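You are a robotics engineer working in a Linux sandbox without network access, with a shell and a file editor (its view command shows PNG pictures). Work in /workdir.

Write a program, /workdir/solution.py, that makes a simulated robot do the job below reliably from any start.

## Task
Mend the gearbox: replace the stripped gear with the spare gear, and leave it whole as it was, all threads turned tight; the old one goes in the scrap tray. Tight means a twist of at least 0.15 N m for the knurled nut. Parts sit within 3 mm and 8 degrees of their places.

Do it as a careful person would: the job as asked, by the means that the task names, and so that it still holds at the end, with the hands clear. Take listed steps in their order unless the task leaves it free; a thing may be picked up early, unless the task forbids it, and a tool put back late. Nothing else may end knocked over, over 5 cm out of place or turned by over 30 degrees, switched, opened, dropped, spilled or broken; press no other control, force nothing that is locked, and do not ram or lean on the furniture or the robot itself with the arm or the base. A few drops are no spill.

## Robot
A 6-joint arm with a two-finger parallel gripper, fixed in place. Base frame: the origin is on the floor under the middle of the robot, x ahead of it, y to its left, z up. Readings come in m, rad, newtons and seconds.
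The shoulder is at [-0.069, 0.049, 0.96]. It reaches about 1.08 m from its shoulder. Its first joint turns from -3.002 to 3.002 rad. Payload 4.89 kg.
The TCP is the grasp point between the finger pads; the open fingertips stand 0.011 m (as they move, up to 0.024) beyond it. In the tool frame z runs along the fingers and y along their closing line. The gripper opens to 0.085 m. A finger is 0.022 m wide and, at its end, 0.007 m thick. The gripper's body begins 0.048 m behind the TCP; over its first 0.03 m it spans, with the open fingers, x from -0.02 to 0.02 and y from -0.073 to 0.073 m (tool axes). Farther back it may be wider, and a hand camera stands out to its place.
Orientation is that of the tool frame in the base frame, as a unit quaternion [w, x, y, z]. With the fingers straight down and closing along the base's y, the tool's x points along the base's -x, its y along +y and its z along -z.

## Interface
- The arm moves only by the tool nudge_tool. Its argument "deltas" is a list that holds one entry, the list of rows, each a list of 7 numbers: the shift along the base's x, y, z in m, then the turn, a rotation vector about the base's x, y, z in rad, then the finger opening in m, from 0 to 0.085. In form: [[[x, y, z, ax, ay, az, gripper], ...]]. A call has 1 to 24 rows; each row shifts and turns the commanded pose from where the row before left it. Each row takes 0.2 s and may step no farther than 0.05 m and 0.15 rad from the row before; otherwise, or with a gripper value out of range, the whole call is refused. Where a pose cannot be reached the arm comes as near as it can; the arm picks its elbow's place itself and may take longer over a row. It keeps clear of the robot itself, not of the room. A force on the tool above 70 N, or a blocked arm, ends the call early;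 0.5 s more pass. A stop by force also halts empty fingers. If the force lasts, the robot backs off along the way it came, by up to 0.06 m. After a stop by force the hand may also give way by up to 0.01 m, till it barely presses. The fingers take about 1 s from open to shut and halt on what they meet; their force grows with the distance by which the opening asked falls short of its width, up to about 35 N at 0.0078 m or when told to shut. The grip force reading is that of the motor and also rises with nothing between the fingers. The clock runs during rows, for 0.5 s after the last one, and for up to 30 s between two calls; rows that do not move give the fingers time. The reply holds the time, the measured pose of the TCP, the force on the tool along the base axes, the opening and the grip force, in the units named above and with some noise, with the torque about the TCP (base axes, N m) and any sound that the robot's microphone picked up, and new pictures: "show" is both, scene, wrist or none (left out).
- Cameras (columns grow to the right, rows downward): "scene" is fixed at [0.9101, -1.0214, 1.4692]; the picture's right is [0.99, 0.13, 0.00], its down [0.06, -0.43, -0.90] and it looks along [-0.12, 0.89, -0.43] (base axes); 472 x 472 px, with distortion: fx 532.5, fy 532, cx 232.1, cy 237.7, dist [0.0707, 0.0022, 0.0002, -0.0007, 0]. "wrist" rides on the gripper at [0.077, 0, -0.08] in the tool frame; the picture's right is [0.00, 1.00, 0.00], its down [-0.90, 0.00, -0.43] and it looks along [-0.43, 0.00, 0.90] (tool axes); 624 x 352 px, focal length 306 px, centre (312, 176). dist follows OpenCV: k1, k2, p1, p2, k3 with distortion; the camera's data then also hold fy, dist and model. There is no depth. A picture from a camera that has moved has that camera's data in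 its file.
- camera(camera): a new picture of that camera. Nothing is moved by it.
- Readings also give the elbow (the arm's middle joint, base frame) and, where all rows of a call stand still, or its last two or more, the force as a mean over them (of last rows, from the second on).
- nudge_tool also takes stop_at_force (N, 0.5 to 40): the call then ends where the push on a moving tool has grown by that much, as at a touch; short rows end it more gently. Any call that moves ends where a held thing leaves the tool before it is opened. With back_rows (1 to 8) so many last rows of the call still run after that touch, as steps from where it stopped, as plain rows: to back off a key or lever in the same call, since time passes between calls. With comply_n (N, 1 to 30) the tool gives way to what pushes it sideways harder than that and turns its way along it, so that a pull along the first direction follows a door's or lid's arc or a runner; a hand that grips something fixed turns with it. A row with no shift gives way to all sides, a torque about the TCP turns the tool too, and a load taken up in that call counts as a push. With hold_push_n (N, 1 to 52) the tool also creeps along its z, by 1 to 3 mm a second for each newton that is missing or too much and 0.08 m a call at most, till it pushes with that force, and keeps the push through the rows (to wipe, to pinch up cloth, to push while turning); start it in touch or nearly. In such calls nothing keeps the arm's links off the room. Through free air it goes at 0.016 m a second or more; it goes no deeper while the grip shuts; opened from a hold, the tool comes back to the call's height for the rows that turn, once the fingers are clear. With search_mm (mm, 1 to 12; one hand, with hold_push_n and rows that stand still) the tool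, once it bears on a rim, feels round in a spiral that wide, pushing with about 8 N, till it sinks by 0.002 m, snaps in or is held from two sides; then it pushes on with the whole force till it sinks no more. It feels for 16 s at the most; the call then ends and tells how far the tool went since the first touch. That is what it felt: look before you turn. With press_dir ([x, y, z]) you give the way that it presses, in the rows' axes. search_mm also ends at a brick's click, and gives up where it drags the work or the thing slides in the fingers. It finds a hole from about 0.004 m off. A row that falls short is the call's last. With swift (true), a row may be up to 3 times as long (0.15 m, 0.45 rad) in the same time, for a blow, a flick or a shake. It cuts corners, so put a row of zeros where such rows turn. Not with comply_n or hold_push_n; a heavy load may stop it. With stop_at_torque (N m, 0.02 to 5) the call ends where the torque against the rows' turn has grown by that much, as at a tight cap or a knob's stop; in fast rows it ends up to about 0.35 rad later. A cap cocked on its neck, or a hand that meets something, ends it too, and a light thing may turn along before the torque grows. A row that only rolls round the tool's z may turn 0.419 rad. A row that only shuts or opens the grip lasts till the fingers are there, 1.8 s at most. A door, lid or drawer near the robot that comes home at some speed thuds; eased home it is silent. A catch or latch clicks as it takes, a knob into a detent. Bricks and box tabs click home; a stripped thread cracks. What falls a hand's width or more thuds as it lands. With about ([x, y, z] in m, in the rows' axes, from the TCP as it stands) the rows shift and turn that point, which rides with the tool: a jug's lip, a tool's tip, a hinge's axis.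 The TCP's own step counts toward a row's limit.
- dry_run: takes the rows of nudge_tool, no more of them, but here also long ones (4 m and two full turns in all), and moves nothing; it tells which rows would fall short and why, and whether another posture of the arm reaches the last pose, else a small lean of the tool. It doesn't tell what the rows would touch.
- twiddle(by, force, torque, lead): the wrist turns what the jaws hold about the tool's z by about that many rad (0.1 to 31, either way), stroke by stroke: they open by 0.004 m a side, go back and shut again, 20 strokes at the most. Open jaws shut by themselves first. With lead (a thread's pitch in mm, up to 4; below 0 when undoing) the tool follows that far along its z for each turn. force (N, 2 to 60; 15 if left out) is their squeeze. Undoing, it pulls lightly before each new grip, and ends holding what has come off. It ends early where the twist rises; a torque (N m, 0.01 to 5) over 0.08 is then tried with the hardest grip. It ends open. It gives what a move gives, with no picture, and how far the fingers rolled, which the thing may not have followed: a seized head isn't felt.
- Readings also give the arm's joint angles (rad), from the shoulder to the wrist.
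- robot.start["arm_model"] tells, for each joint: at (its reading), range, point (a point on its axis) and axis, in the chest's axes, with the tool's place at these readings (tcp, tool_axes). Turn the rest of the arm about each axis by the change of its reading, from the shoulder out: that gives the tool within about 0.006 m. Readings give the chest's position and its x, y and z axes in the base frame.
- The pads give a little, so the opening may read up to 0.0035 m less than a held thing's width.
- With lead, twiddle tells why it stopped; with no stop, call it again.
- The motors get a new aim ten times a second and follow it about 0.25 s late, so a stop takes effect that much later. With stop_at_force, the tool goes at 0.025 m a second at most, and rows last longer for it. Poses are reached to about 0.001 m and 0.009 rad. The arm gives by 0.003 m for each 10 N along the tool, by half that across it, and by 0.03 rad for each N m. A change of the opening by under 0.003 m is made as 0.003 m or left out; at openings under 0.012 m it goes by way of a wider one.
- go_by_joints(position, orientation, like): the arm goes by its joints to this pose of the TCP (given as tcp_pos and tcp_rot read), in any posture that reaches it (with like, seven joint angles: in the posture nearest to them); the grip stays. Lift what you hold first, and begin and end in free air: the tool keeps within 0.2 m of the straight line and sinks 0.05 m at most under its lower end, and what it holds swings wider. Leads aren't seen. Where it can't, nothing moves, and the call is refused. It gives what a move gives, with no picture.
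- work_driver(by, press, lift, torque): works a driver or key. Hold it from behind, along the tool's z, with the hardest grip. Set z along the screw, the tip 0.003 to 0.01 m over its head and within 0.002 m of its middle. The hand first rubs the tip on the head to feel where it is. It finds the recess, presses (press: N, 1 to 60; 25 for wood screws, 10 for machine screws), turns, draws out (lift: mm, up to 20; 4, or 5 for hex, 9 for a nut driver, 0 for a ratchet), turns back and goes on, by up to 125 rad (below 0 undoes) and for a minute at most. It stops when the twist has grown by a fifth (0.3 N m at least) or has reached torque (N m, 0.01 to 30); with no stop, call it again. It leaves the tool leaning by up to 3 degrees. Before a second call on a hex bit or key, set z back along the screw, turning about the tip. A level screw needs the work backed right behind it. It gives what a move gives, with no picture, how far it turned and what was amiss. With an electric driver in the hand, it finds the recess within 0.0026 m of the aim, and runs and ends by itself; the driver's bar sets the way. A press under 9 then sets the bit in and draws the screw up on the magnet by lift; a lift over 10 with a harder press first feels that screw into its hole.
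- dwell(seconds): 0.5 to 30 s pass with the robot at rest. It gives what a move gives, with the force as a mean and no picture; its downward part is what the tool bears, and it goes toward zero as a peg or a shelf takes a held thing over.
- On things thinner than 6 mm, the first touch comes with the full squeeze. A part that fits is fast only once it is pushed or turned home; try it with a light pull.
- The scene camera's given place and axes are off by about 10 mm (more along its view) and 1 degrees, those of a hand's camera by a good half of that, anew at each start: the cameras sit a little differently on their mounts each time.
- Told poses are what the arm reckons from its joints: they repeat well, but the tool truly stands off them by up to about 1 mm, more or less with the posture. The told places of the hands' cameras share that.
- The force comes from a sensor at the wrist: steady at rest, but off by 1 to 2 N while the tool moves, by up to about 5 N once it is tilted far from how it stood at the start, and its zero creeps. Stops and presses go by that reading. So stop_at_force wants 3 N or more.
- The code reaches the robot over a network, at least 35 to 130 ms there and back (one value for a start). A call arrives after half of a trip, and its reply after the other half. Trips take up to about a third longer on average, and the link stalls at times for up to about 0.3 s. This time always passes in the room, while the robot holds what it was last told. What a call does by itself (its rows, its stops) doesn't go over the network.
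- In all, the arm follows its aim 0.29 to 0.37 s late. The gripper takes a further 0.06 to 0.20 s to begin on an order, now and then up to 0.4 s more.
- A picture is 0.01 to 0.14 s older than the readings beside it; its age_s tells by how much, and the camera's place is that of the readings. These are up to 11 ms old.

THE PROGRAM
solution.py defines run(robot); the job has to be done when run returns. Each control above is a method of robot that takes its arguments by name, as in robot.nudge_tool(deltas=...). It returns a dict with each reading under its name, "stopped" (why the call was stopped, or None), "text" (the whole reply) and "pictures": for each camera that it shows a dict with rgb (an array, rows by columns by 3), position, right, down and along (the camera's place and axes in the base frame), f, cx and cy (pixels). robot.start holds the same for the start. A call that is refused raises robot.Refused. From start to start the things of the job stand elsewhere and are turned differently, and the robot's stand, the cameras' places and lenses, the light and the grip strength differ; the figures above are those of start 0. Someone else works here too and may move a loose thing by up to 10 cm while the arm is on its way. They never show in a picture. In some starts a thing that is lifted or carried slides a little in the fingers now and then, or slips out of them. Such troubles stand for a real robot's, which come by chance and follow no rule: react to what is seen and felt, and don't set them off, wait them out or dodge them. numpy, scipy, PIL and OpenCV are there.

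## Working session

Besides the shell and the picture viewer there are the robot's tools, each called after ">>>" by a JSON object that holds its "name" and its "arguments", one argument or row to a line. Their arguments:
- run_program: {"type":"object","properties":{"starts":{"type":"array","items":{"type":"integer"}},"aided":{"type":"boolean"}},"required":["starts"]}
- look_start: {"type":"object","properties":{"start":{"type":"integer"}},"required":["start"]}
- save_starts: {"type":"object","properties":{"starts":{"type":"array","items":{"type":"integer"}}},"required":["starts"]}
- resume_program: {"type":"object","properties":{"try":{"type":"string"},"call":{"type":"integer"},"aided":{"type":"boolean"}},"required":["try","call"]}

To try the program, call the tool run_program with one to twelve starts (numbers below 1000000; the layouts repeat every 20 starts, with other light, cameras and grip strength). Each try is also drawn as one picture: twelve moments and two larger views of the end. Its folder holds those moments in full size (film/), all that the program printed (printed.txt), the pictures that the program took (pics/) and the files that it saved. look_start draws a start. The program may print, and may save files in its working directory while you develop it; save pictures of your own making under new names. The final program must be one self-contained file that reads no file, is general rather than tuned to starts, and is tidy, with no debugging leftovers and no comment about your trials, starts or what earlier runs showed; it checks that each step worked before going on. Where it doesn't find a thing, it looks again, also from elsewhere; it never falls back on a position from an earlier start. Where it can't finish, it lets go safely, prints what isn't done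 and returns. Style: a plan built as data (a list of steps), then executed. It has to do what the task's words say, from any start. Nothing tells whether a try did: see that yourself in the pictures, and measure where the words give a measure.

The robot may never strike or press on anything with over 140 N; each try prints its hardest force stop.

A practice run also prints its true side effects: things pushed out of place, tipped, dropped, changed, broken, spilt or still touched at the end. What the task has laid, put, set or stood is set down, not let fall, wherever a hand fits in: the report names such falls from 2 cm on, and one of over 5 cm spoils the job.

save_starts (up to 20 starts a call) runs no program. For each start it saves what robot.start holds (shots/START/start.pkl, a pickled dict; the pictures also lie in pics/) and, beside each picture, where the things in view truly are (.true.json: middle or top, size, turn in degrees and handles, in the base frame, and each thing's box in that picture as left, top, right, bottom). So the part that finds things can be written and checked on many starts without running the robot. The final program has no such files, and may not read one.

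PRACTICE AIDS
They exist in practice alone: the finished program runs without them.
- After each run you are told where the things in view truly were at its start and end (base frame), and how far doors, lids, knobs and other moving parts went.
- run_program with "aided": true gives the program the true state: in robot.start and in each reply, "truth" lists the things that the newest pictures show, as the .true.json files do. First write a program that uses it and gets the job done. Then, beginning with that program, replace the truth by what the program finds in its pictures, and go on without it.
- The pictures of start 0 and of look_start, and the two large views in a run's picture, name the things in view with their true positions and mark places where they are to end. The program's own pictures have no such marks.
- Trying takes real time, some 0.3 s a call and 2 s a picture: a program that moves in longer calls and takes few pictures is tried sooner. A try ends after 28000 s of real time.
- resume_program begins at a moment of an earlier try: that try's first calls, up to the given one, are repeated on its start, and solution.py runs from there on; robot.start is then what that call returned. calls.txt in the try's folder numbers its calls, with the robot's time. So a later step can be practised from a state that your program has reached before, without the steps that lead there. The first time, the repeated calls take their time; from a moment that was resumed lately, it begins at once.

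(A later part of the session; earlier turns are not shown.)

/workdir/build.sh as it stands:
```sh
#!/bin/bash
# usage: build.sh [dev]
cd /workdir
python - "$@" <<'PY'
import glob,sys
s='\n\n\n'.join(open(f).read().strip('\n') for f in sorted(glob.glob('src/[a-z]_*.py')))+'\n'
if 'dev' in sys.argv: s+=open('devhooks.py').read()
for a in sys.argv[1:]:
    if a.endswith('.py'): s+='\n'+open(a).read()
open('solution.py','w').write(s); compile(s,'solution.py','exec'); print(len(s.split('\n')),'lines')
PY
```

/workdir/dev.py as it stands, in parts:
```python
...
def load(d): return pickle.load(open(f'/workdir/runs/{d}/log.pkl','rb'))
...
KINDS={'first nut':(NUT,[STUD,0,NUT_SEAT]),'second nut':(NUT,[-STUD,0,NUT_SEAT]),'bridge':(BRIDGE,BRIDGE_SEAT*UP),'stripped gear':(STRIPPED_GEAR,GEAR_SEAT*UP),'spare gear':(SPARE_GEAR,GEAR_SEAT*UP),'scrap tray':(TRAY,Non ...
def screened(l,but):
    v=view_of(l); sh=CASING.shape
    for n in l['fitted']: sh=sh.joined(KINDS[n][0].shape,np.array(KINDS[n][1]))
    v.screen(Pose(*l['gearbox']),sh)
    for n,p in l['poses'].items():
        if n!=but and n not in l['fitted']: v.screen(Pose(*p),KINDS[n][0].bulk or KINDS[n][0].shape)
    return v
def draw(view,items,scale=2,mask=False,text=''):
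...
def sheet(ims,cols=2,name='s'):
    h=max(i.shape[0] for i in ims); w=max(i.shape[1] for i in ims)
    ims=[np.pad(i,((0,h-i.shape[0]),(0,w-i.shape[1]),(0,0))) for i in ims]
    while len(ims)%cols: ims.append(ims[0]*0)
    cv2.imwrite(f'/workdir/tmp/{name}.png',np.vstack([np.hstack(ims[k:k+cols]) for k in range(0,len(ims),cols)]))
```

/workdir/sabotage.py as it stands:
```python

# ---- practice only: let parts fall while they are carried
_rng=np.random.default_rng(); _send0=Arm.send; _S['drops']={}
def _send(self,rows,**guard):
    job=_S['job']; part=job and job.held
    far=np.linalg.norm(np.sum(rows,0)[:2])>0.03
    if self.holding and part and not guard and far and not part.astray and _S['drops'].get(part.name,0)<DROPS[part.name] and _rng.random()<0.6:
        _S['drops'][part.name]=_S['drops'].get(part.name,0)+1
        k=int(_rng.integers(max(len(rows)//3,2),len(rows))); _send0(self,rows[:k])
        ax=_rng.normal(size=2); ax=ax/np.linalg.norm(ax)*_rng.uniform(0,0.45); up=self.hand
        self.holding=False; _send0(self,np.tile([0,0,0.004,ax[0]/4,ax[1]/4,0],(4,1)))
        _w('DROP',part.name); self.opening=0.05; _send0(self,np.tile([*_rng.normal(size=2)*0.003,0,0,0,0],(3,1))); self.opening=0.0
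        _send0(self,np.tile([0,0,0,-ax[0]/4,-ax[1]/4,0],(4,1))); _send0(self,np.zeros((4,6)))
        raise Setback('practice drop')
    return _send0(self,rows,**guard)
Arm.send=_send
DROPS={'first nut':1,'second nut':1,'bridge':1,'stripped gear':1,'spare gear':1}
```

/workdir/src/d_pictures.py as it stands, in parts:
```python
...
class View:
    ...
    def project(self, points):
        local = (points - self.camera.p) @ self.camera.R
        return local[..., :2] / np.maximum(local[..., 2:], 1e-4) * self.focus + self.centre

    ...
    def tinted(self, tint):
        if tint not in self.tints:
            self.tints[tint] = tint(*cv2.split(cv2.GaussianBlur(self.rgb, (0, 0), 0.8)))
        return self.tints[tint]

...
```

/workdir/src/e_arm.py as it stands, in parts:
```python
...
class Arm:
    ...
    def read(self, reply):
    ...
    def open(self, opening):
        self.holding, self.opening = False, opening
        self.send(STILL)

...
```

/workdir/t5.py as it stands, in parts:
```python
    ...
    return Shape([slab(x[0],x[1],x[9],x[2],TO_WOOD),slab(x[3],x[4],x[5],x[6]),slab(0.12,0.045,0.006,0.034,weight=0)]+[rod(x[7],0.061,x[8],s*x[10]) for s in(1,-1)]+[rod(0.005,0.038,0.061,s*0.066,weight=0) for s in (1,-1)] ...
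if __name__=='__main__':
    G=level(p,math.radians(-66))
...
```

```bash
cd /workdir && sed -n 301,600p src/f_job.py; cat src/g_plan.py; cat devhooks.py; cat dev.py
```

```text
        hang = max(TIP, -(body @ hand.R[2]).min(), -(body @ self.arm.hand.R[2]).min())
        self.arm.travel(hand, self.bench + CLEAR + hang + 0.04 * self.any_astray())

    def height(self):
        """How high over the bench the held part's underside is."""
        return self.arm.hand(self.grip.p)[2] - self.bench

    def reach_round(self, part, pose, hand):
        """Brings the open fingers down beside a part that lies at the pose, as far as they go."""
        arm = self.arm
        arm.opening = part.opening
        if arm.feel(hand.moved(0.03 * UP)) or arm.feel(hand):
            if arm.hand.p[2] - TIP > pose(part.kind.shape.corners)[:, 2].max() - 0.004:
                self.bumps.append(arm.hand)
                raise Setback('the fingers met something on the way down')
            hand = Pose(at_height(hand.p, max(hand.p[2], arm.hand.p[2] + 0.001)), hand.R)
        arm.settle(hand, 0.0005)

    def lift(self, part, pose, rise):
        """Grips a part that lies at the pose and draws it straight up."""
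        arm = self.arm
        arm.shut(None if part.astray else part.kind.width)
        grip = arm.hand.inverse() @ pose
        self.held, self.grip, self.gripped = part, Pose(grip.p * [1, 0, 1], grip.R), None
        try:
            if not part.astray:
                self.look()
            if arm.feel(arm.hand.moved(rise * UP), 0.003, 8):
                raise Setback(f'the {part.name} sticks')
        except Setback:
            if arm.holding:
                self.let_go()
            raise
        part.fitted = False

    def let_go(self):
        """Opens the fingers and draws them up and away from the part."""
        self.arm.open(self.arm.width + SLACK)
        self.held = None
        self.travel(self.arm.hand)

    def take_out(self, part):
        """Takes a part off the gearbox."""
        def hand_of():
            return self.hand_on(part.kind, self.gearbox(part.seat), self.along(part.kind is NUT))

        self.sight_gearbox(hand_of)
        pose = self.gearbox @ level(part.seat)
        self.reach_round(part, pose, hand_of())
        if part.kind is NUT:
            self.unscrew(part)
            pose = level(self.arm.hand.p - (TIP + NUT.tips) * UP)
        self.lift(part, pose, self.bench + part.pin_top + 0.004 - pose.p[2])

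    def pick_up(self, part):
        """Picks up a part that lies loose."""
        def hand_of():
            self.arm.opening = 0.06
            return self.best_grip(part)

        first = self.sight_thing(part, hand_of)
        grip = part.pose.inverse() @ hand_of()
        over = (part.pose @ grip).moved(0.035 * UP)
        self.travel(over)
        if self.arm.feel(over):
            raise Setback('the hand met something on the way down')
        second = self.look()
        pose = locate(second, part.kind, [part.pose], 0.012, 0.05, 0.003)
        pose, share = triangulate([first, second], part.kind, [part.pose, pose]) if pose else (None, 0)
        if share < 0.5:
            raise Setback(f'the {part.name} is no longer where it was')
        part.pose = pose
        self.reach_round(part, pose, pose @ grip)
        self.lift(part, pose, 0.026 if part.stands > 0.003 else 0.005)

    def stand_up(self, part):
        """Finds a fallen part and turns it, one grip after another, until it stands upright on the bench."""
        for _ in range(6):
            self.hunt(part)
            if not part.astray:
                return
            hand = self.best_grip(part)
            self.travel(hand)
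            self.reach_round(part, part.pose, hand)
            self.lift(part, part.pose, 0.026)
            self.put_aside()
        raise Setback(f'the {part.name} does not stand up')

    def take(self, part):
        if part.astray:
            self.stand_up(part)
        if part.fitted:
            self.take_out(part)
        else:
            self.pick_up(part)

    def set_down(self, hand):
        """Lowers the held part until it stands, as it should with the hand at that pose; tells whether it did."""
        arm, part = self.arm, self.held
        doubt = 0.015 if part.astray else 0.007
        self.travel(hand)
        touched = arm.feel(hand.moved((doubt + 0.005) * UP)) or arm.feel(hand.moved(-doubt * UP), 0.0012)
        if not touched or arm.hand.p[2] > hand.p[2] + doubt:
            return False
        pose = hand @ self.grip
        part.pose, part.stands = level(pose.p, pose.yaw), 0.0
        self.let_go()
        return True

    def put_aside(self):
        for _ in range(4):
            hand = self.free_spot(righting(self.grip))
            if self.set_down(hand):
                return
            self.bench_map.blocks.append((level(at_height(hand.p, self.bench)), BLOCK))
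        raise Setback('there is no free place on the bench')

    def slide_on(self, rest):
        """Lowers the held part over its pins until it rests at that height."""
        def hand_at(height, shift=0.0):
            return self.hand_for(self.gearbox(at_height(part.seat, height)) + shift,
                                 self.gearbox.yaw - self.grip.yaw if part.kind.period else yaw)

        arm, part = self.arm, self.held
        yaw = self.along(part.kind is NUT)
        aside = self.sight_gearbox(lambda: hand_at(CLEAR).changed([0, 0.04, 0, 0, 0, 0]))
        above = self.look_from(hand_at(CLEAR))
        gearbox, share = fit([aside, above], self.assembly().shape, self.gearbox, play(CASING))
        if share < 0.55:
            raise Setback('the gearbox is no longer where it was')
        self.gearbox = gearbox
        arm.feel(hand_at(part.pin_top + 0.008))
        for shift in [0.0, *around(0.0014, 0)]:
            arm.settle(hand_at(part.pin_top + 0.0025, shift))
            if self.work_down(rest):
                return
            arm.feel(arm.hand.moved((part.pin_top + 0.0025 - self.height()) * UP), 0.003, 8)
        raise Setback(f'the {part.name} does not go on')

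    def work_down(self, rest):
        """Lets the held part sink on its pins, rocking a gear until its teeth mesh; tells whether it got down."""
        arm, part = self.arm, self.held
        for twist in (0.07, -0.14, 0.21, -0.25) * 2 if part.kind is SPARE_GEAR else (0, 0):
            arm.feel(arm.hand.moved((rest - 0.003 - self.height()) * UP), 0.0012)
            if self.height() < rest + 0.0018:
                return True
            if self.height() > part.pin_top - 0.0015:
                break
            arm.feel(arm.hand.moved(0.001 * UP))
            arm.roll_by(twist)
        return False

    # Screwing

    def stroke(self, place, way, **guard):
        """Turns a nut that stands at the place as far as the wrist rolls; way is 1 to tighten and -1 to undo."""
        arm = self.arm
        arm.roll_by(-way * ROLL - arm.roll)
        arm.settle(self.hand_on(NUT, place, arm.hand.yaw), 0.0007)
        arm.shut(NUT.width)
        stopped = arm.roll_by(way * ROLL - arm.roll, PITCH, **guard)
        arm.open(NUT.width + 0.01)
        return stopped

    def unscrew(self, nut):
        """Undoes the nut that the fingers stand round, and ends holding it."""
        for height in np.arange(NUT_SEAT, THREAD_TOP - PITCH / 2, PITCH * ROLL / PI):
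            self.stroke(self.gearbox(at_height(nut.seat, height)), -1)
        self.arm.roll_by(ROLL - 0.5 - self.arm.roll)
        for _ in range(3):
            if 'come off' in self.arm.twiddle(by=-31, force=20, torque=0.6, lead=-1000 * PITCH):
                return
        raise Setback(f'the {nut.name} does not come off')

    def run_down(self, nut):
        """Turns a nut that stands on its stud until it meets the bridge."""
        for count in range(11):
            height = max(THREAD_TOP - count * PITCH * ROLL / PI, NUT_SEAT)
            if self.stroke(self.gearbox(at_height(nut.seat, height)), 1, stop_at_torque=0.12) and count > 3:
                return
        raise Setback(f'the {nut.name} does not take the thread')

    def tighten(self):
        """Twists the nut between the fingers in small steps until it is felt to be tight."""
        arm = self.arm
        for _ in range(3):
            arm.roll_by(-1.0 - arm.roll)
            slack = arm.twist
            arm.shut(NUT.width)
            for _ in range(15):
                arm.roll_by(0.06)
                if arm.twist - slack >= TIGHT:
                    return
            arm.open(NUT.width + 0.01)
            arm.twiddle(by=6, force=30, torque=0.3, lead=1000 * PITCH)
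        raise Setback('the nut does not get tight')

    # The steps of the plan

    def survey(self):
        self.gearbox, self.mount, self.bench_map = None, np.zeros(6), None
        self.gearbox = self.search('gearbox', self.assembly(), None, [0])
        self.ahead = bearing(self.gearbox.p)
        views = self.calibrate()
        for thing in self.things.values():
            if not thing.fitted:
                thing.pose = self.search(thing.name, thing.kind, None, {0, thing.stands})
        self.bench_map = BenchMap(self.gearbox.p)
        self.bench_map.blocks.append((level(at_height(self.things['spare gear'].pose.p, self.bench)), BLOCK))
        for view in views:
            self.bench_map.note(view, self.known())
        self.look()
        self.look_from(level(at_height(self.gearbox.p - 0.15 * heading(self.ahead), self.bench + 0.28), self.ahead))
        far_out = level(at_height(heading(self.ahead), self.bench + 0.08), self.ahead)
        self.reach = self.arm.stretch(self.arm.drawn_in(far_out))

    def remove(self, part):
        self.take(part)
        self.put_aside()
        if not locate(self.look(), part.kind, [part.pose], 0.01):
            raise Setback(f'the {part.name} does not lie where it was put')

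    def scrap(self, part):
        def hand_of():
            return self.hand_for(at_height(tray.pose.p, self.bench + TRAY_FLOOR), bearing(tray.pose.p))

        tray = self.things['scrap tray']
        self.take(part)
        self.sight_thing(tray, lambda: hand_of().changed([-0.02, 0, 0.12, 0, 0, 0]))
        if not self.set_down(hand_of()):
            raise Setback('the gear met something over the tray')
        part.stands = TRAY_FLOOR
        if not locate(self.look(), part.kind, [part.pose], 0.03):
            raise Setback(f'the {part.name} does not lie in the tray')

    def fit_part(self, part):
        self.take(part)
        self.slide_on(part.seat[2])
        part.fitted, part.pose = True, None
        self.let_go()
        if not self.seated(part):
            part.lose(self.gearbox)
            raise Setback(f'the {part.name} does not sit in its place')

    def screw_on(self, nut):
        self.take(nut)
        self.slide_on(THREAD_TOP)
        nut.fitted, nut.pose, self.held = True, None, None
        self.arm.open(NUT.width + 0.01)
        self.run_down(nut)
        self.tighten()
        self.let_go()
        if not self.seated(nut):
            raise Setback(f'the {nut.name} does not sit on the bridge')

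    def seated(self, part):
        """Whether the part shows in its place on the gearbox."""
        view = self.sight_gearbox(lambda: level(self.gearbox(part.seat), self.along(part.kind is NUT)))
        seat = level(self.gearbox(part.seat), self.gearbox.yaw)
        pose = locate(view, part.kind, [seat], 0.005)
        return pose is not None and apart(pose.p, seat.p) < 0.002

    def withdraw(self):
        self.arm.opening = WIDE
        self.look_from(next(self.outlooks(None)))

    def recover(self, part=None):
        """Gets the hand empty and clear. If its fingers have shut on nothing, the part has fallen."""
        if self.held and self.arm.holding:
            self.put_aside()
            return
        if part and (self.held or self.arm.width < EMPTY):
            part.lose(self.arm.hand)
        self.let_go()
# ----------------------------------------------------------------------------- plan

PLAN = [
    ('find the gearbox, the spare gear and the scrap tray', Job.survey),
    ('unscrew the first nut', Job.remove, 'first nut'),
    ('unscrew the second nut', Job.remove, 'second nut'),
    ('lift off the bridge', Job.remove, 'bridge'),
    ('put the stripped gear in the scrap tray', Job.scrap, 'stripped gear'),
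    ('put the spare gear on the axle', Job.fit_part, 'spare gear'),
    ('put the bridge back', Job.fit_part, 'bridge'),
    ('screw the first nut tight', Job.screw_on, 'first nut'),
    ('screw the second nut tight', Job.screw_on, 'second nut'),
    ('take the hand away', Job.withdraw),
]
TRIES = 8


def carry_out(job, words, action, *names):
    """Does one step, starting it afresh after a setback; tells whether it got done."""
    parts = [job.things[name] for name in names]
    for attempt in range(TRIES):
        try:
            if attempt:
                job.recover(*parts)
            action(job, *parts)
            return True
        except (Setback, job.arm.robot.Refused) as trouble:
            print(f'Trying to {words}: {trouble}.')
            if isinstance(trouble, Lost):
                break
    return False


def run(robot):
    job = Job(robot)
    for done, step in enumerate(PLAN):
        if not carry_out(job, *step):
            carry_out(job, 'let go', Job.recover)
            print('Not done:', '; '.join(words for words, *_ in PLAN[done:]) + '.')
            return
    print('The gearbox is mended.')


# ---- development hooks (not part of the final program)
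import pickle as _pk, time as _tm, traceback as _tb, sys as _sys
_LOG=[]; _F=open('dev.txt','w'); _S={'t':0,'job':None,'truth':None}
def _w(*a): print(f"[{_S['t']:.1f}]",*a,file=_F,flush=True)
def _r(v,k=1000,n=1): return (np.asarray(v,float)*k).round(n).tolist()
def _callers():
    f=_sys._getframe(2); out=[]
    while f and f.f_code.co_name!='carry_out':
        if not f.f_code.co_name.startswith(('_','<')) and f.f_code.co_name not in('send','read'): out.append(f.f_code.co_name)
        f=f.f_back
    return '<'.join(out[:4])
_read0=Arm.read
def _read(self,reply):
    _S['t']=reply['time_s']; _S['reply']=reply
    if reply.get('truth'): _S['truth']=reply['truth']
    _w('   ',_callers(),_r(reply['tcp_pos']),'q7',reply['joint angles'][6],'w',reply['width'],'gf',reply['grip_force'],'F',reply['force'],'Tz',reply['ft_torque'][2],str(reply.get('stopped') or '')[:70])
    return _read0(self,reply)
Arm.read=_read
_look0=Job.look
def _look(self):
    _S['job']=self
    before=self.grip if self.held else None
    try: return _look0(self)
    finally: _note(self,before)
def _note(self,before):
    r=_S['reply']
    if 'wrist' not in (r.get('pictures') or {}): return
    _LOG.append(dict(tag=_callers(),t=_S['t'],pic=r['pictures']['wrist'],truth=r.get('truth'),pos=r['tcp_pos'],rot=r['tcp_rot'],width=r['width'],mount=self.mount.copy(),gain=self.gain,bench=self.bench,
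        gearbox=self.gearbox and (self.gearbox.p,self.gearbox.R),held=self.held and self.held.name,grip=before and (before.p,before.R),fitted=[t.name for t in self.things.values() if t.fitted],
        poses={t.name:(t.pose.p,t.pose.R) for t in self.things.values() if t.pose}))
    _w('LOOK',len(_LOG)-1,_callers(),'' if before is None else f'grip {_r(before.p)} -> {_r(self.grip.p)} yaw {self.grip.yaw:.3f} tilt {self.grip.tilt:.3f}')
    for o in r.get('truth') or []:
        key=(o['name'],tuple(o.get('centre',o.get('top'))),o.get('yaw'),o.get('tilt'))
        if key not in _S.setdefault('seen',set()):
            _S['seen'].add(key); _w('      TRUE',*key, ('in hand '+str(_r(self.arm.hand.inverse()(key[1])))) if apart(key[1],self.arm.hand.p)<0.03 and abs(key[1][2]-self.arm.hand.p[2])<0.05 else '')
Job.look=_look
_rate0=rate
def rate(view,kind,pose,share):
    m=_rate0(view,kind,pose,share); _S.setdefault('rates',[]).append(f'{m:.2f}({share:.2f})'); return m
_locate0=locate
def locate(view,kind,guesses,reach,*a,**k):
    _S['rates']=[]; t=_tm.process_time(); p=_locate0(view,kind,guesses,reach,*a,**k)
    _w('  locate',kind.tint.__name__,len(kind.shape.solids),f'reach {reach:.3f}',*_S['rates'],'->',p and (_r(p.p),round(math.degrees(p.yaw),2),'off',_r(p.p-guesses[0].p),'tilt',round(p.tilt,2)),f'{_tm.process_time()-t:.1f}s'); return p
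_tri0=triangulate
def triangulate(*a):
    p,s=_tri0(*a); _w('  triangulate',_r(p.p),round(s,2)); return p,s
_cal0=Job.calibrate
def _cal(self):
    try: return _cal0(self)
    finally: _w('MOUNT',_r(self.mount),'gearbox',_r(self.gearbox.p),math.degrees(self.gearbox.yaw))
Job.calibrate=_cal
_carry0=carry_out
def carry_out(job,words,*a):
    _w('STEP',words); ok=_carry0(job,words,*a); _S.setdefault('times',[]).append(round(_S['t'])); return ok
_init0=Setback.__init__
def _sinit(self,*a): _w('SETBACK',*a); Exception.__init__(self,*a)
Setback.__init__=_sinit
_run0=run
def run(robot):
    try: _run0(robot)
    except Exception: print(_tb.format_exc()[-900:]); _w(_tb.format_exc())
    finally: _pk.dump(_LOG,open('log.pkl','wb')); print('times',_S.get('times'))
_disc0=discover
def discover(views,kind,middle):
    _S['rates']=[]; t=_tm.process_time(); p=_disc0(views,kind,middle); r=_S['rates']
    m=sorted((np.mean([float(x.split('(')[0]) for x in r[i:i+3]]).round(2).item() for i in range(0,len(r),3)),reverse=True)
    _LOG[-1]['hunt']=dict(middle=middle,part=[t.name for t in _S['job'].things.values() if t.astray][0],found=p and (p.p,p.R))
    _w('  DISCOVER',_LOG[-1]['hunt']['part'],'at',_r(middle),m[:3],m[-1:],'->',p and (_r(p(kind.shape.corners).mean(0)),'tilt',round(math.degrees(p.tilt))),f'{_tm.process_time()-t:.1f}s'); return p
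_fit0=fit
def fit(views,*a,**k):
    p,s=_fit0(views,*a,**k)
    if _sys._getframe(1).f_code.co_name=='slide_on': _w('  jointfit',_r(p.p),round(s,2))
    return p,s
import pickle,glob,sys,os,time
for _f in sorted(glob.glob('/workdir/src/[a-z]_*.py')): exec(compile(open(_f).read(),_f,'exec'))
np.set_printoptions(precision=2,suppress=True,linewidth=200)
def load(d): return pickle.load(open(f'/workdir/runs/{d}/log.pkl','rb'))
def hand_of(l):
    w,x,y,z=l['rot']; return Pose(np.array(l['pos']),Rotation.from_quat([x,y,z,w]).as_matrix()@np.diag([-1.,1,-1]))
def gain_of(l):
    rgb=l['pic']['rgb'].reshape(-1,3).astype(float); w=rgb[(rgb[:,0]>1.25*rgb[:,1])&(rgb[:,1]>1.3*rgb[:,2])]
    return WOOD/np.median(w,0)
def view_of(l,mount=None,gain=None):
    v=View(l['pic'],l['mount'] if mount is None else mount,l['gain'] if l.get('gain') is not None else gain_of(l)); v.screen(hand_of(l),fingers(l["width"])); return v
KINDS={'first nut':(NUT,[STUD,0,NUT_SEAT]),'second nut':(NUT,[-STUD,0,NUT_SEAT]),'bridge':(BRIDGE,BRIDGE_SEAT*UP),'stripped gear':(STRIPPED_GEAR,GEAR_SEAT*UP),'spare gear':(SPARE_GEAR,GEAR_SEAT*UP),'scrap tray':(TRAY,None)}
def screened(l,but):
    v=view_of(l); sh=CASING.shape
    for n in l['fitted']: sh=sh.joined(KINDS[n][0].shape,np.array(KINDS[n][1]))
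    v.screen(Pose(*l['gearbox']),sh)
    for n,p in l['poses'].items():
        if n!=but and n not in l['fitted']: v.screen(Pose(*p),KINDS[n][0].bulk or KINDS[n][0].shape)
    return v
def draw(view,items,scale=2,mask=False,text=''):
    im=cv2.resize(np.clip(view.rgb,0,255).astype(np.uint8)[:,:,::-1],None,fx=scale,fy=scale,interpolation=cv2.INTER_CUBIC).copy()
    for shape,pose in items:
        pts,px,ac=view.outline(shape,pose)
        for p,q in zip(pts,px):
            cv2.circle(im,tuple(np.round(((q+0.5)*scale-0.5)*16).astype(int)),12,(0,0,255) if p['bore'] else (0,255,0) if p['colour'].any() else (255,255,0),-1,cv2.LINE_AA,4)
    if mask:
        u,v=np.meshgrid(np.arange(624),np.arange(352)); d=np.stack([(u-view.centre[0])/view.focus[0],(v-view.centre[1])/view.focus[1],1+0*u],-1)
        m=cv2.resize(view.in_sight(view.camera(d*0.3)).astype(np.uint8),None,fx=scale,fy=scale,interpolation=0)
        im[cv2.morphologyEx(m,cv2.MORPH_GRADIENT,np.ones((2,2)))>0]=(255,0,255)
    cv2.putText(im,text,(5,20),0,0.6,(0,255,255),2)
    return im
def sheet(ims,cols=2,name='s'):
    h=max(i.shape[0] for i in ims); w=max(i.shape[1] for i in ims)
    ims=[np.pad(i,((0,h-i.shape[0]),(0,w-i.shape[1]),(0,0))) for i in ims]
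    while len(ims)%cols: ims.append(ims[0]*0)
    cv2.imwrite(f'/workdir/tmp/{name}.png',np.vstack([np.hstack(ims[k:k+cols]) for k in range(0,len(ims),cols)]))
```

```bash
cd /workdir && cat t11.py; cat ev.sh; cat t17.py; ls runs | tail -30; timeout 400 python t11.py 0 3
```

```text
exec(open('dev.py').read())
cal=pickle.load(open('tmp/cal008.pkl','rb'))
class R:
    class Refused(Exception): pass
    start=pickle.load(open('shots/0/start.pkl','rb'))
ims=[]
todo=[(d[5:],[0,2,3,4,5,6,7,1,1,1,0]) for d in cal]+[(f'015_start{s}',[0,1,2,3,4,5,6,7,8,8,9]) for s in (40,43,51,55)]
for d,seq in todo[int(sys.argv[1])::int(sys.argv[2])]:
    L=load(d); T={o['name']:o for o in L[0]['truth']}
    job=Job(R); seq=iter(seq); t=time.time()
    def picture():
        job.l=L[next(seq)]; job.arm.hand=hand_of(job.l); job.arm.width=job.l['width']; return job.l['pic']
    job.travel=lambda h:None; job.arm.picture=picture
    job.arm.reaches=lambda h: job.arm.stretch(h)<0.903
    job.survey(); t1=time.time()-t
    items=[]; out=[]
    for n in ('first nut','second nut','bridge'):
        th=job.things[n]; job.held=th; th.fitted=False; job.arm.width=th.kind.width
        job.arm.hand=job.hand_on(th.kind,job.gearbox(th.seat),job.along(th.kind is NUT)); job.grip=job.arm.hand.inverse()@level(job.gearbox(th.seat),job.gearbox.yaw)
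        t=time.time(); h=job.free_spot(righting(job.grip)); th.pose=h@job.grip; items+=[(th.kind.shape,th.pose),(fingers(th.kind.width+SLACK),h)]
        gap=job.bench_map.room(job.known())(h(job.body(job.arm.width+SLACK)))
        out.append(f'{n[:3]} d {apart(h.p,job.arm.hand.p):.2f} gap {gap*1000:.0f} tw {wrap(h.yaw-bearing(h.p)):.1f} {time.time()-t:.1f}s')
    job.held=None
    for n in ('first nut','second nut','bridge','spare gear'):
        th=job.things[n]; t=time.time(); h=job.best_grip(th)
        gap=job.bench_map.room(job.known(th)+[(th.pose.moved(-UP),s) for s in (th.kind.shape,BLOCK)])(h(job.body(th.kind.width+SLACK)))
        out.append(f'pick {n[:3]} gap {gap*1000:.0f} tw {wrap(h.yaw-bearing(h.p)):.1f} lean {h.tilt:.2f}')
    items.append((fingers(0.03),h)); items.append((PALM,h))
    print(d[-2:],round(t1,1),' | '.join(out),flush=True)
    ims.append(draw(view_of(L[0],job.mount),items,1,text=d[-2:]))
    pickle.dump(ims,open(f'tmp/t11_{sys.argv[1]}.pkl','wb'))
#!/bin/bash
# ev.sh run pattern before after
grep -B$3 -A$4 -m${5:-1} "$2" runs/$1/dev.txt | sed -E 's/ +/ /g; s/ gf [0-9.]+//; s/ Tz [-0-9.]+//' | cut -c1-190
exec(open('dev.py').read())
import cProfile,pstats
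for d,idx,mid in (('017_start69',(53,51,54),[.85,.35,.7505]),('017_start67',(13,14),[.742,.24,.75])):
    L=load(d); t=time.time(); views=[screened(L[i],'first nut') for i in idx]; print('screens',time.time()-t)
    for kind in (NUT,replace(NUT,tint=whatever)):
        t=time.time(); cProfile.run('p=discover(views,replace(kind,sure=0.05),np.array(mid))','tmp/prof'); print(d,p and (p([0,0,0.0075])*1000,math.degrees(p.tilt)),time.time()-t,flush=True)
pstats.Stats('tmp/prof').sort_stats('cumtime').print_stats(12)
008_start31
008_start33
008_start35
008_start39
009_start0
010_start0
011_start0
012_start0
013_start0
014_start0
015_start40
015_start43
015_start51
015_start55
016_start44
016_start46
016_start51
016_start55
017_start61
017_start62
017_start65
017_start66
017_start67
017_start68
017_start69
017_start72
017_start73
017_start74
017_start78
017_start79
22 11.9 fir d 0.09 gap 21 tw 0.1 0.5s | sec d 0.08 gap 17 tw -0.2 0.5s | bri d 0.18 gap 15 tw 1.9 0.5s | pick fir gap 19 tw 0.3 lean 0.00 | pick sec gap 19 tw -0.3 lean 0.00 | pick bri gap 15 tw -1.2 lean 0.00 | pick spa gap 75 tw 0.0 lean 0.32
25 10.7 fir d 0.08 gap 18 tw -0.2 0.5s | sec d 0.08 gap 17 tw -0.4 0.5s | bri d 0.15 gap 19 tw -0.5 0.5s | pick fir gap 18 tw -0.3 lean 0.00 | pick sec gap 16 tw -0.5 lean 0.00 | pick bri gap 19 tw -0.5 lean 0.00 | pick spa gap 36 tw 0.0 lean 0.12
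28 11.2 fir d 0.08 gap 19 tw 0.4 0.6s | sec d 0.08 gap 19 tw 0.5 0.6s | bri d 0.13 gap 16 tw -1.1 0.5s | pick fir gap 19 tw 0.5 lean 0.00 | pick sec gap 16 tw 0.5 lean 0.00 | pick bri gap 37 tw -1.1 lean 0.00 | pick spa gap 34 tw 0.0 lean 0.00
33 13.2 fir d 0.08 gap 19 tw 0.4 0.5s | sec d 0.08 gap 17 tw 0.3 0.5s | bri d 0.14 gap 17 tw -1.0 0.5s | pick fir gap 17 tw 0.3 lean 0.00 | pick sec gap 18 tw 0.5 lean 0.00 | pick bri gap 21 tw -1.0 lean 0.00 | pick spa gap 38 tw 0.0 lean 0.00
40 11.9 fir d 0.08 gap 17 tw -0.0 0.5s | sec d 0.08 gap 17 tw -0.2 0.5s | bri d 0.18 gap 16 tw 1.3 0.5s | pick fir gap 19 tw 0.0 lean 0.00 | pick sec gap 17 tw -0.3 lean 0.00 | pick bri gap 29 tw 1.3 lean 0.00 | pick spa gap 49 tw 0.0 lean 0.04
55 11.5 fir d 0.08 gap 17 tw 0.5 0.5s | sec d 0.08 gap 19 tw 0.1 0.5s | bri d 0.11 gap 19 tw -1.4 0.5s | pick fir gap 13 tw 0.5 lean 0.00 | pick sec gap 19 tw 0.8 lean 0.00 | pick bri gap 23 tw -1.4 lean 0.00 | pick spa gap 49 tw 0.0 lean 0.08
```

```bash
cd /workdir && ./build.sh dev sabotage.py
```

```text
1437 lines
```

>>> {"name": "run_program", "arguments": {
  "starts": [81,84,87,90],
  "aided": true
}}

```text
start 81: the program ran to its end; ended at 494 s after 299 calls; force stops 0; side effects: none; picture: runs/018_start81/film.png
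truly, at the start (base frame, m): gearbox middle [0.621, 0.579, 0.789], turned -20.0 degrees; metal gear middle [0.646, 0.57, 0.798], turned -20.0 degrees; spare gear middle [0.809, 0.48, 0.771], turned -34.0 degrees; gearbox bridge middle [0.621, 0.579, 0.815], turned -20.0 degrees; knurled nut middle [0.559, 0.602, 0.826], turned -20.0 degrees; knurled nut middle [0.683, 0.557, 0.826], turned -20.0 degrees; stripped gear middle [0.621, 0.579, 0.799], turned -20.0 degrees; scrap top [0.501, 0.784, 0.754], turned -68.0 degrees
truly, at the end (base frame, m): gearbox middle [0.621, 0.579, 0.789], turned -20.0 degrees; metal gear middle [0.646, 0.57, 0.798], turned -20.0 degrees; spare gear middle [0.809, 0.48, 0.771], turned -34.0 degrees; gearbox bridge middle [0.621, 0.579, 0.815], turned -20.0 degrees; knurled nut middle [0.559, 0.602, 0.826], turned -20.0 degrees; knurled nut middle [0.75, 0.368, 0.762], turned -171.0 degrees; stripped gear middle [0.621, 0.579, 0.799], turned -20.0 degrees; scrap top [0.501, 0.784, 0.754], turned -68.0 degrees; gearbox leaflet middle [1.003, 0.25, 0.883], turned -42.0 degrees; spares block middle [0.809, 0.48, 0.761], turned -34.0 degrees; cross screwdriver middle [1.022, 0.471, 0.765], turned -56.0 degrees
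truly, parts that move: brass wool slides from 0 (shut) to 12 (open) mm: -0 at the start, -0 to -0 on the way, -0 at the end
Trying to unscrew the first nut: practice drop.
Trying to unscrew the first nut: it is out of reach.
Trying to unscrew the first nut: the first nut is nowhere to be seen.
Not done: unscrew the first nut; unscrew the second nut; lift off the bridge; put the stripped gear in the scrap tray; put the spare gear on the axle; put the bridge back; screw the first nut tight; screw the second nut tight; take the hand away.
times [46, 484, 494]

start 84: the program ran to its end; ended at 694 s after 400 calls; force stops 0; side effects: none; picture: runs/018_start84/film.png
truly, at the start (base frame, m): gearbox middle [0.725, 0.414, 0.789], turned -21.0 degrees; metal gear middle [0.75, 0.404, 0.798], turned -21.0 degrees; spare gear middle [0.847, 0.327, 0.771], turned -41.0 degrees; gearbox bridge middle [0.725, 0.414, 0.815], turned -21.0 degrees; knurled nut middle [0.664, 0.438, 0.826], turned -21.0 degrees; knurled nut middle [0.787, 0.39, 0.826], turned -21.0 degrees; stripped gear middle [0.725, 0.414, 0.799], turned -21.0 degrees
truly, at the end (base frame, m): gearbox middle [0.725, 0.415, 0.789], turned -21.0 degrees; black gear middle [0.7, 0.424, 0.798], turned -21.0 degrees; metal gear middle [0.75, 0.405, 0.798], turned -21.0 degrees; spare gear middle [0.847, 0.327, 0.771], turned -41.0 degrees; gearbox bridge middle [0.725, 0.415, 0.815], turned -21.0 degrees; knurled nut middle [0.635, 0.561, 0.762], turned 55.0 degrees; knurled nut middle [0.755, 0.31, 0.757], turned -78.0 degrees; stripped gear middle [0.725, 0.415, 0.799], turned -21.0 degrees; scrap top [0.556, 0.606, 0.754], turned -27.0 degrees; spares block middle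 [0.847, 0.327, 0.761], turned -41.0 degrees; pin header offcut middle [0.733, 0.577, 0.751], turned -65.0 degrees; scrap tray middle [0.556, 0.606, 0.762], turned -27.0 degrees; lamp circuit board middle [0.809, 0.57, 0.761], turned -54.0 degrees; solder reel middle [0.735, 0.63, 0.761], turned -45.0 degrees; pliers middle [0.913, 0.442, 0.758], turned -28.0 degrees; pin header offcut middle [0.887, 0.56, 0.751], turned -15.0 degrees
truly, parts that move: brass wool slides from 0 (shut) to 12 (open) mm: -0 at the start, -0 to -0 on the way, -0 at the end; temperature dial turns from -120 (shut) to 120 (open) degrees: -120 at the start, -120 to -120 on the way, -120 at the end
Trying to unscrew the first nut: practice drop.
Trying to unscrew the second nut: practice drop.
Trying to unscrew the second nut: the second nut is nowhere to be seen.
Not done: unscrew the second nut; lift off the bridge; put the stripped gear in the scrap tray; put the spare gear on the axle; put the bridge back; screw the first nut tight; screw the second nut tight; take the hand away.
times [44, 213, 676, 694]

start 87: the program ran to its end; ended at 758 s after 442 calls; force stops 0; side effects: none; picture: runs/018_start87/film.png
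truly, at the start (base frame, m): gearbox middle [0.667, 0.338, 0.789], turned -57.0 degrees; black gear middle [0.653, 0.361, 0.798], turned -57.0 degrees; metal gear middle [0.682, 0.315, 0.798], turned -57.0 degrees; spare gear middle [0.857, 0.248, 0.771], turned -34.0 degrees; gearbox bridge middle [0.667, 0.338, 0.815], turned -57.0 degrees; knurled nut middle [0.631, 0.394, 0.826], turned -57.0 degrees; knurled nut middle [0.703, 0.282, 0.826], turned -57.0 degrees; stripped gear middle [0.667, 0.338, 0.799], turned -57.0 degrees; scrap top [0.557, 0.59, 0.754], turned -73.0 degrees; spares block middle [0.857, 0.248, 0.761], turned -34.0 degrees
truly, at the end (base frame, m): gearbox middle [0.667, 0.337, 0.789], turned -57.0 degrees; black gear middle [0.652, 0.36, 0.798], turned -57.0 degrees; metal gear middle [0.682, 0.314, 0.798], turned -57.0 degrees; spare gear middle [0.773, 0.259, 0.761], turned -82.0 degrees; gearbox bridge middle [0.722, 0.432, 0.754], turned -42.0 degrees; knurled nut middle [0.553, 0.357, 0.757], turned -25.0 degrees; knurled nut middle [0.761, 0.347, 0.757], turned 180.0 degrees; stripped gear middle [0.557, 0.59, 0.765], turned 21.0 degrees; scrap top [0.557, 0.59, 0.754], turned -73.0 degrees; spares block middle [0.857, 0.247, 0.761], turned -33.0 degrees; gearbox leaflet middle [1.033, 0.008, 0.883], turned -43.0 degrees; cross screwdriver middle [1.057, 0.223, 0.765], turned -56.0 degrees; pliers middle [0.913, 0.371, 0.758], turned -28.0 degrees; white wire offcut middle [1.089, 0.321, 0.751]; rover switch middle [1.171, 0.224, 0.802], turned to -10.0 degrees (shut -10.0, open 10.0); insulating tape middle [1.082, 0.375, 0.759], turned -45.0 degrees
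truly, parts that move: brass wool slides from 0 (shut) to 12 (open) mm: -0 at the start, -0 to -0 on the way, -0 at the end; rover switch turns from -10 (shut) to 10 (open) degrees: -10 at the start, -10 to -10 on the way, -10 at the end
Trying to unscrew the second nut: practice drop.
Trying to lift off the bridge: practice drop.
Trying to put the stripped gear in the scrap tray: practice drop.
Trying to put the spare gear on the axle: practice drop.
Trying to put the spare gear on the axle: the spare gear is nowhere to be seen.
Not done: put the spare gear on the axle; put the bridge back; screw the first nut tight; screw the second nut tight; take the hand away.
times [42, 149, 306, 381, 483, 737, 758]

start 90: the program ran to its end; ended at 494 s after 214 calls; force stops 0; side effects: none; picture: runs/018_start90/film.png
truly, at the start (base frame, m): gearbox middle [0.632, 0.521, 0.789], turned -70.0 degrees; metal gear middle [0.642, 0.496, 0.798], turned -70.0 degrees; spare gear middle [0.81, 0.434, 0.771], turned -47.0 degrees; gearbox bridge middle [0.632, 0.521, 0.815], turned -70.0 degrees; knurled nut middle [0.61, 0.583, 0.826], turned -70.0 degrees; knurled nut middle [0.655, 0.459, 0.826], turned -70.0 degrees; stripped gear middle [0.632, 0.521, 0.799], turned -70.0 degrees
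truly, at the end (base frame, m): gearbox middle [0.633, 0.521, 0.789], turned -70.0 degrees; metal gear middle [0.642, 0.495, 0.798], turned -70.0 degrees; spare gear middle [0.81, 0.434, 0.771], turned -47.0 degrees; gearbox bridge middle [0.633, 0.521, 0.815], turned -70.0 degrees; knurled nut middle [0.697, 0.398, 0.762], turned 173.0 degrees; stripped gear middle [0.633, 0.521, 0.799], turned -70.0 degrees; spares block middle [0.81, 0.434, 0.761], turned -47.0 degrees; gearbox leaflet middle [1.002, 0.181, 0.883], turned -49.0 degrees; pliers middle [0.842, 0.583, 0.758], turned -28.0 degrees
truly, parts that move: brass wool slides from 0 (shut) to 12 (open) mm: -0 at the start, -0 to -0 on the way, -0 at the end; rover switch turns from -10 (shut) to 10 (open) degrees: -10 at the start, -10 to -10 on the way, -10 at the end
Trying to unscrew the first nut: practice drop.
Trying to unscrew the first nut: the first nut is nowhere to be seen.
Not done: unscrew the first nut; unscrew the second nut; lift off the bridge; put the stripped gear in the scrap tray; put the spare gear on the axle; put the bridge back; screw the first nut tight; screw the second nut tight; take the hand away.
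times [43, 473, 494]
```

```bash
cd /workdir; for s in 81 84 87 90; do echo == $s; grep -E "DROP|DISCOVER|SETBACK|STEP|TRUE (knurled|gearbox bridge|spare gear|stripped)" runs/018_start$s/dev.txt | cut -c1-170 | awk '/DROP/{p=1} p' | head -60; done
```

```text
== 81
[145.6] DROP first nut
[150.2] SETBACK practice drop
[159.0]       TRUE knurled nut (0.709, 0.519, 0.757) 10.0 180 
[167.8]   DISCOVER first nut at [708.0, 515.6, 750.4] [0.5, 0.47, 0.46] [0.41] -> ([709.7, 519.4, 758.0], 'tilt', 179) 19.1s
[240.4]       TRUE knurled nut (0.75, 0.368, 0.762) -171.0 90 
[240.4] SETBACK it is out of reach
[259.7]   DISCOVER first nut at [760.9, 374.6, 750.4] [0.12, 0.12, 0.11] [0.05] -> None 12.3s
[285.3]   DISCOVER first nut at [810.9, 461.2, 750.4] [0.24, 0.21, 0.19] [0.04] -> None 18.4s
[317.3]   DISCOVER first nut at [710.9, 461.2, 750.4] [0.15, 0.14, 0.14] [0.03] -> None 20.8s
[352.4]   DISCOVER first nut at [660.9, 374.6, 750.4] [0.1, 0.08, 0.07] [0.03] -> None 13.0s
[379.5]   DISCOVER first nut at [710.9, 288.0, 750.4] [0.11, 0.1, 0.1] [0.01] -> None 9.0s
[402.0]   DISCOVER first nut at [760.9, 554.6, 750.4] [0.23, 0.16, 0.15] [0.03] -> None 18.1s
[434.1]   DISCOVER first nut at [605.0, 464.6, 750.4] [0.14, 0.11, 0.1] [0.02] -> None 14.8s
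[464.2]   DISCOVER first nut at [605.0, 284.6, 750.4] [0.02, 0.0, 0.0] [0.0] -> None 5.9s
[483.6]   DISCOVER first nut at [760.9, 194.6, 750.4] [0.09, 0.09, 0.09] [0.0] -> None 6.1s
[483.6] SETBACK the first nut is nowhere to be seen
[483.6] STEP let go
== 84
[141.8] DROP first nut
[146.2] SETBACK practice drop
[153.2]       TRUE knurled nut (0.768, 0.329, 0.757) -63.0 0 
[161.7]   DISCOVER first nut at [744.4, 328.2, 749.8] [0.59, 0.59, 0.59] [0.49] -> ([768.7, 329.5, 757.4], 'tilt', 7) 20.4s
[197.2]       TRUE knurled nut (0.767, 0.329, 0.758) -64.0 0 in hand [-0.2, 0.5, -18.7]
[213.2]       TRUE knurled nut (0.755, 0.31, 0.757) -78.0 0 
[213.2] STEP unscrew the second nut
[306.2]       TRUE gearbox bridge (0.725, 0.415, 0.815) -21.0 0 
[306.2]       TRUE knurled nut (0.663, 0.438, 0.836) -11.0 1 in hand [-0.4, 0.5, -18.0]
[306.2]       TRUE stripped gear (0.725, 0.415, 0.799) -21.0 0 
[311.4] DROP second nut
[316.5] SETBACK practice drop
[323.3]       TRUE knurled nut (0.655, 0.5, 0.757) -26.0 180 
[331.8]   DISCOVER second nut at [614.5, 450.9, 749.8] [0.49, 0.48, 0.48] [0.27] -> ([654.5, 501.2, 757.9], 'tilt', 178) 9.3s
[382.6]       TRUE knurled nut (0.635, 0.561, 0.762) 55.0 90 
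[390.8]   DISCOVER second nut at [638.6, 558.5, 749.8] [0.09, 0.08, 0.08] [0.04] -> None 11.9s
[416.4]   DISCOVER second nut at [738.6, 558.5, 749.8] [0.14, 0.14, 0.13] [0.06] -> None 14.6s
[444.1]   DISCOVER second nut at [688.6, 645.1, 749.8] [0.13, 0.1, 0.06] [0.0] -> None 8.4s
[465.4]   DISCOVER second nut at [588.6, 645.1, 749.8] [0.12, 0.09, 0.08] [0.01] -> None 8.3s
[486.6]   DISCOVER second nut at [538.6, 558.5, 749.8] [0.09, 0.08, 0.08] [0.0] -> None 9.1s
[509.2]   DISCOVER second nut at [588.6, 471.9, 749.8] [0.08, 0.07, 0.06] [0.0] -> None 10.0s
[533.1]   DISCOVER second nut at [688.6, 471.9, 749.8] [0.1, 0.09, 0.06] [0.0] -> None 10.7s
[557.3]   DISCOVER second nut at [794.5, 468.5, 749.8] [0.13, 0.11, 0.11] [0.0] -> None 13.4s
[586.9]   DISCOVER second nut at [794.5, 648.5, 749.8] [0.18, 0.15, 0.13] [0.05] -> None 7.5s
[608.8]   DISCOVER second nut at [638.6, 738.5, 749.8] [0.13, 0.12, 0.1] [0.0] -> None 6.7s
[628.1]   DISCOVER second nut at [482.7, 648.5, 749.8] [0.06, 0.03, 0.03] [-0.01] -> None 3.3s
[644.4]   DISCOVER second nut at [482.7, 468.5, 749.8] [0.09, 0.09, 0.09] [0.02] -> None 15.8s
[675.5]   DISCOVER second nut at [638.6, 378.5, 749.8] [0.12, 0.09, 0.07] [0.0] -> None 14.7s
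[675.5] SETBACK the second nut is nowhere to be seen
[675.5] STEP let go
== 87
[241.5] DROP second nut
[245.7] SETBACK practice drop
[252.3]       TRUE knurled nut (0.597, 0.411, 0.757) -114.0 0 
[260.4]   DISCOVER second nut at [603.3, 403.8, 749.5] [0.57, 0.57, 0.56] [0.52] -> ([598.2, 410.2, 756.0], 'tilt', 5) 9.7s
[289.1]       TRUE knurled nut (0.596, 0.411, 0.758) -114.0 0 in hand [-2.0, -0.1, -17.8]
[306.5]       TRUE knurled nut (0.553, 0.357, 0.757) -25.0 0 
[306.5] STEP lift off the bridge
[322.8] DROP bridge
[327.0] SETBACK practice drop
[333.5]       TRUE gearbox bridge (0.708, 0.421, 0.754) -46.0 0 
[333.5]       TRUE knurled nut (0.761, 0.347, 0.757) 180.0 0 
[341.7]   DISCOVER bridge at [705.5, 414.5, 749.5] [0.62, 0.62, 0.61] [0.09] -> ([709.6, 419.6, 752.5], 'tilt', 6) 1.0s
[380.9]       TRUE gearbox bridge (0.722, 0.432, 0.754) -42.0 0 
[380.9] STEP put the stripped gear in the scrap tray
[401.7] DROP stripped gear
[405.9] SETBACK practice drop
[411.2]       TRUE stripped gear (0.607, 0.478, 0.761) 14.0 0 
[419.4]   DISCOVER stripped gear at [589.8, 475.0, 749.5] [0.33, 0.32, 0.32] [0.22] -> ([608.0, 476.9, 758.8], 'tilt', 2) 35.0s
[464.8]       TRUE stripped gear (0.607, 0.477, 0.761) 13.0 0 in hand [-0.7, 0.4, -25.3]
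[469.7]       TRUE stripped gear (0.579, 0.544, 0.885) 22.0 0 in hand [-0.4, 0.3, -25.4]
[482.8]       TRUE stripped gear (0.557, 0.59, 0.765) 21.0 0 
[482.8] STEP put the spare gear on the axle
[497.0]       TRUE spare gear (0.857, 0.247, 0.771) -33.0 0 in hand [-0.9, 0.5, -25.9]
[503.4] DROP spare gear
[508.2] SETBACK practice drop
[513.3]       TRUE spare gear (0.773, 0.259, 0.761) -82.0 180 
[521.5]   DISCOVER spare gear at [806.1, 286.6, 749.5] [0.14, 0.11, 0.11] [0.01] -> None 11.2s
[545.6]   DISCOVER spare gear at [906.1, 286.6, 749.5] [0.12, 0.12, 0.11] [0.03] -> None 8.2s
[566.5]   DISCOVER spare gear at [856.1, 373.2, 749.5] [0.08, 0.07, 0.07] [0.01] -> None 8.4s
[587.6]   DISCOVER spare gear at [756.1, 373.2, 749.5] [0.04, 0.02, 0.01] [0.0] -> None 6.0s
[606.7]   DISCOVER spare gear at [706.1, 286.6, 749.5] [0.07, 0.06, 0.06] [0.0] -> None 12.3s
[632.4]   DISCOVER spare gear at [756.1, 200.0, 749.5] [0.13, 0.11, 0.11] [0.01] -> None 11.9s
[659.7]   DISCOVER spare gear at [962.0, 376.6, 749.5] [0.16, 0.15, 0.15] [0.05] -> None 7.6s
[679.7]   DISCOVER spare gear at [806.1, 466.6, 749.5] [0.05, 0.03, 0.03] [0.0] -> None 5.5s
[698.0]   DISCOVER spare gear at [650.2, 376.6, 749.5] [0.04, 0.04, 0.03] [0.0] -> None 8.3s
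[720.4]   DISCOVER spare gear at [650.2, 196.6, 749.5] [0.02, 0.02, 0.02] [0.0] -> None 3.9s
[737.1]   DISCOVER spare gear at [806.1, 106.6, 749.5] [0.09, 0.09, 0.08] [0.01] -> None 17.2s
[737.1] SETBACK the spare gear is nowhere to be seen
[737.1] STEP let go
== 90
[143.1] DROP first nut
[148.0] SETBACK practice drop
[155.8]       TRUE knurled nut (0.697, 0.398, 0.762) 173.0 90 
[164.3]   DISCOVER first nut at [664.9, 425.9, 749.6] [0.15, 0.14, 0.12] [0.0] -> None 16.8s
[194.7]   DISCOVER first nut at [764.9, 425.9, 749.6] [0.06, 0.04, 0.03] [0.0] -> None 18.9s
[226.3]   DISCOVER first nut at [714.9, 512.5, 749.6] [0.13, 0.08, 0.08] [0.01] -> None 12.3s
[251.6]   DISCOVER first nut at [614.9, 512.5, 749.6] [0.16, 0.16, 0.1] [0.0] -> None 10.0s
[275.4]   DISCOVER first nut at [564.9, 425.9, 749.6] [0.11, 0.11, 0.07] [0.0] -> None 10.3s
[300.1]   DISCOVER first nut at [614.9, 339.3, 749.6] [0.09, 0.09, 0.09] [0.0] -> None 17.9s
[331.0]   DISCOVER first nut at [714.9, 339.3, 749.6] [0.13, 0.12, 0.12] [0.05] -> None 21.7s
[365.9]   DISCOVER first nut at [820.8, 335.9, 749.6] [0.13, 0.1, 0.1] [0.04] -> None 20.3s
[399.7]   DISCOVER first nut at [820.8, 515.9, 749.6] [0.11, 0.1, 0.1] [0.0] -> None 10.0s
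[422.3]   DISCOVER first nut at [664.9, 605.9, 749.6] [0.12, 0.07, 0.07] [0.01] -> None 10.0s
[445.0]   DISCOVER first nut at [509.0, 515.9, 749.6] [0.13, 0.12, 0.11] [0.0] -> None 11.7s
[472.8]   DISCOVER first nut at [664.9, 245.9, 749.6] [0.11, 0.11, 0.09] [0.04] -> None 17.7s
[472.8] SETBACK the first nut is nowhere to be seen
[472.8] STEP let go
```

```bash
cd /workdir && cat > t18.py <<'EOF'
exec(open('dev.py').read())
def hunts(d):
    L=load(d); out=[]
    for i,l in enumerate(L):
        if 'hunt' in l: out.append((i,L[i-2:i+1],l['hunt']))
    return out
def truth_of(ls,part,mid):
    name={'first nut':'knurled nut','second nut':'knurled nut','bridge':'gearbox bridge'}.get(part,part)
    c=[o for l in ls for o in (l['truth'] or []) if o['name']==name]
    return min(c,key=lambda o:np.linalg.norm(np.array(o['centre'])-mid)) if c else None
def crop(im,c,r=50,s=1):
    x,y=np.rint(c*s).astype(int); im=np.pad(im,((r*s,r*s),(r*s,r*s),(0,0))); x=np.clip(x,0,im.shape[1]-2*r*s); y=np.clip(y,0,im.shape[0]-2*r*s); return im[y:y+2*r*s,x:x+2*r*s].copy()
if __name__=='__main__':
    ims=[]
    for d,k in (('018_start81',1),('018_start84',2),('018_start87',3),('018_start90',0)):
        i,ls,h=hunts(d)[k]; o=truth_of(ls,h['part'],h['middle']); print(d,i,h['part'],o)
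        for l in ls:
            v=screened(l,h['part']); im=draw(v,[],3); ims.append(crop(im,v.project(np.array(o['centre'])),50,3))
        m=cv2.resize(v.tinted(KINDS[h['part']][0].tint).astype(np.uint8)*255,None,fx=3,fy=3,interpolation=0)[:,:,None].repeat(3,2); ims.append(crop(m,v.project(np.array(o['centre'])),50,3))
    sheet(ims,4)
EOF
python t18.py
```

```text
018_start81 19 first nut {'name': 'knurled nut', 'centre': [0.75, 0.368, 0.762], 'size': [0.024, 0.024, 0.015], 'yaw': -171.0, 'tilt': 90, 'foot_top_z': [0.746, 0.778]}
018_start84 27 second nut {'name': 'knurled nut', 'centre': [0.635, 0.561, 0.762], 'size': [0.024, 0.024, 0.015], 'yaw': 55.0, 'tilt': 90, 'foot_top_z': [0.745, 0.778]}
018_start87 47 spare gear {'name': 'spare gear', 'centre': [0.773, 0.259, 0.761], 'size': [0.039, 0.039, 0.022], 'yaw': -82.0, 'tilt': 180, 'foot_top_z': [0.75, 0.772]}
018_start90 15 first nut {'name': 'knurled nut', 'centre': [0.697, 0.398, 0.762], 'size': [0.024, 0.024, 0.015], 'yaw': 173.0, 'tilt': 90, 'foot_top_z': [0.746, 0.778]}
```

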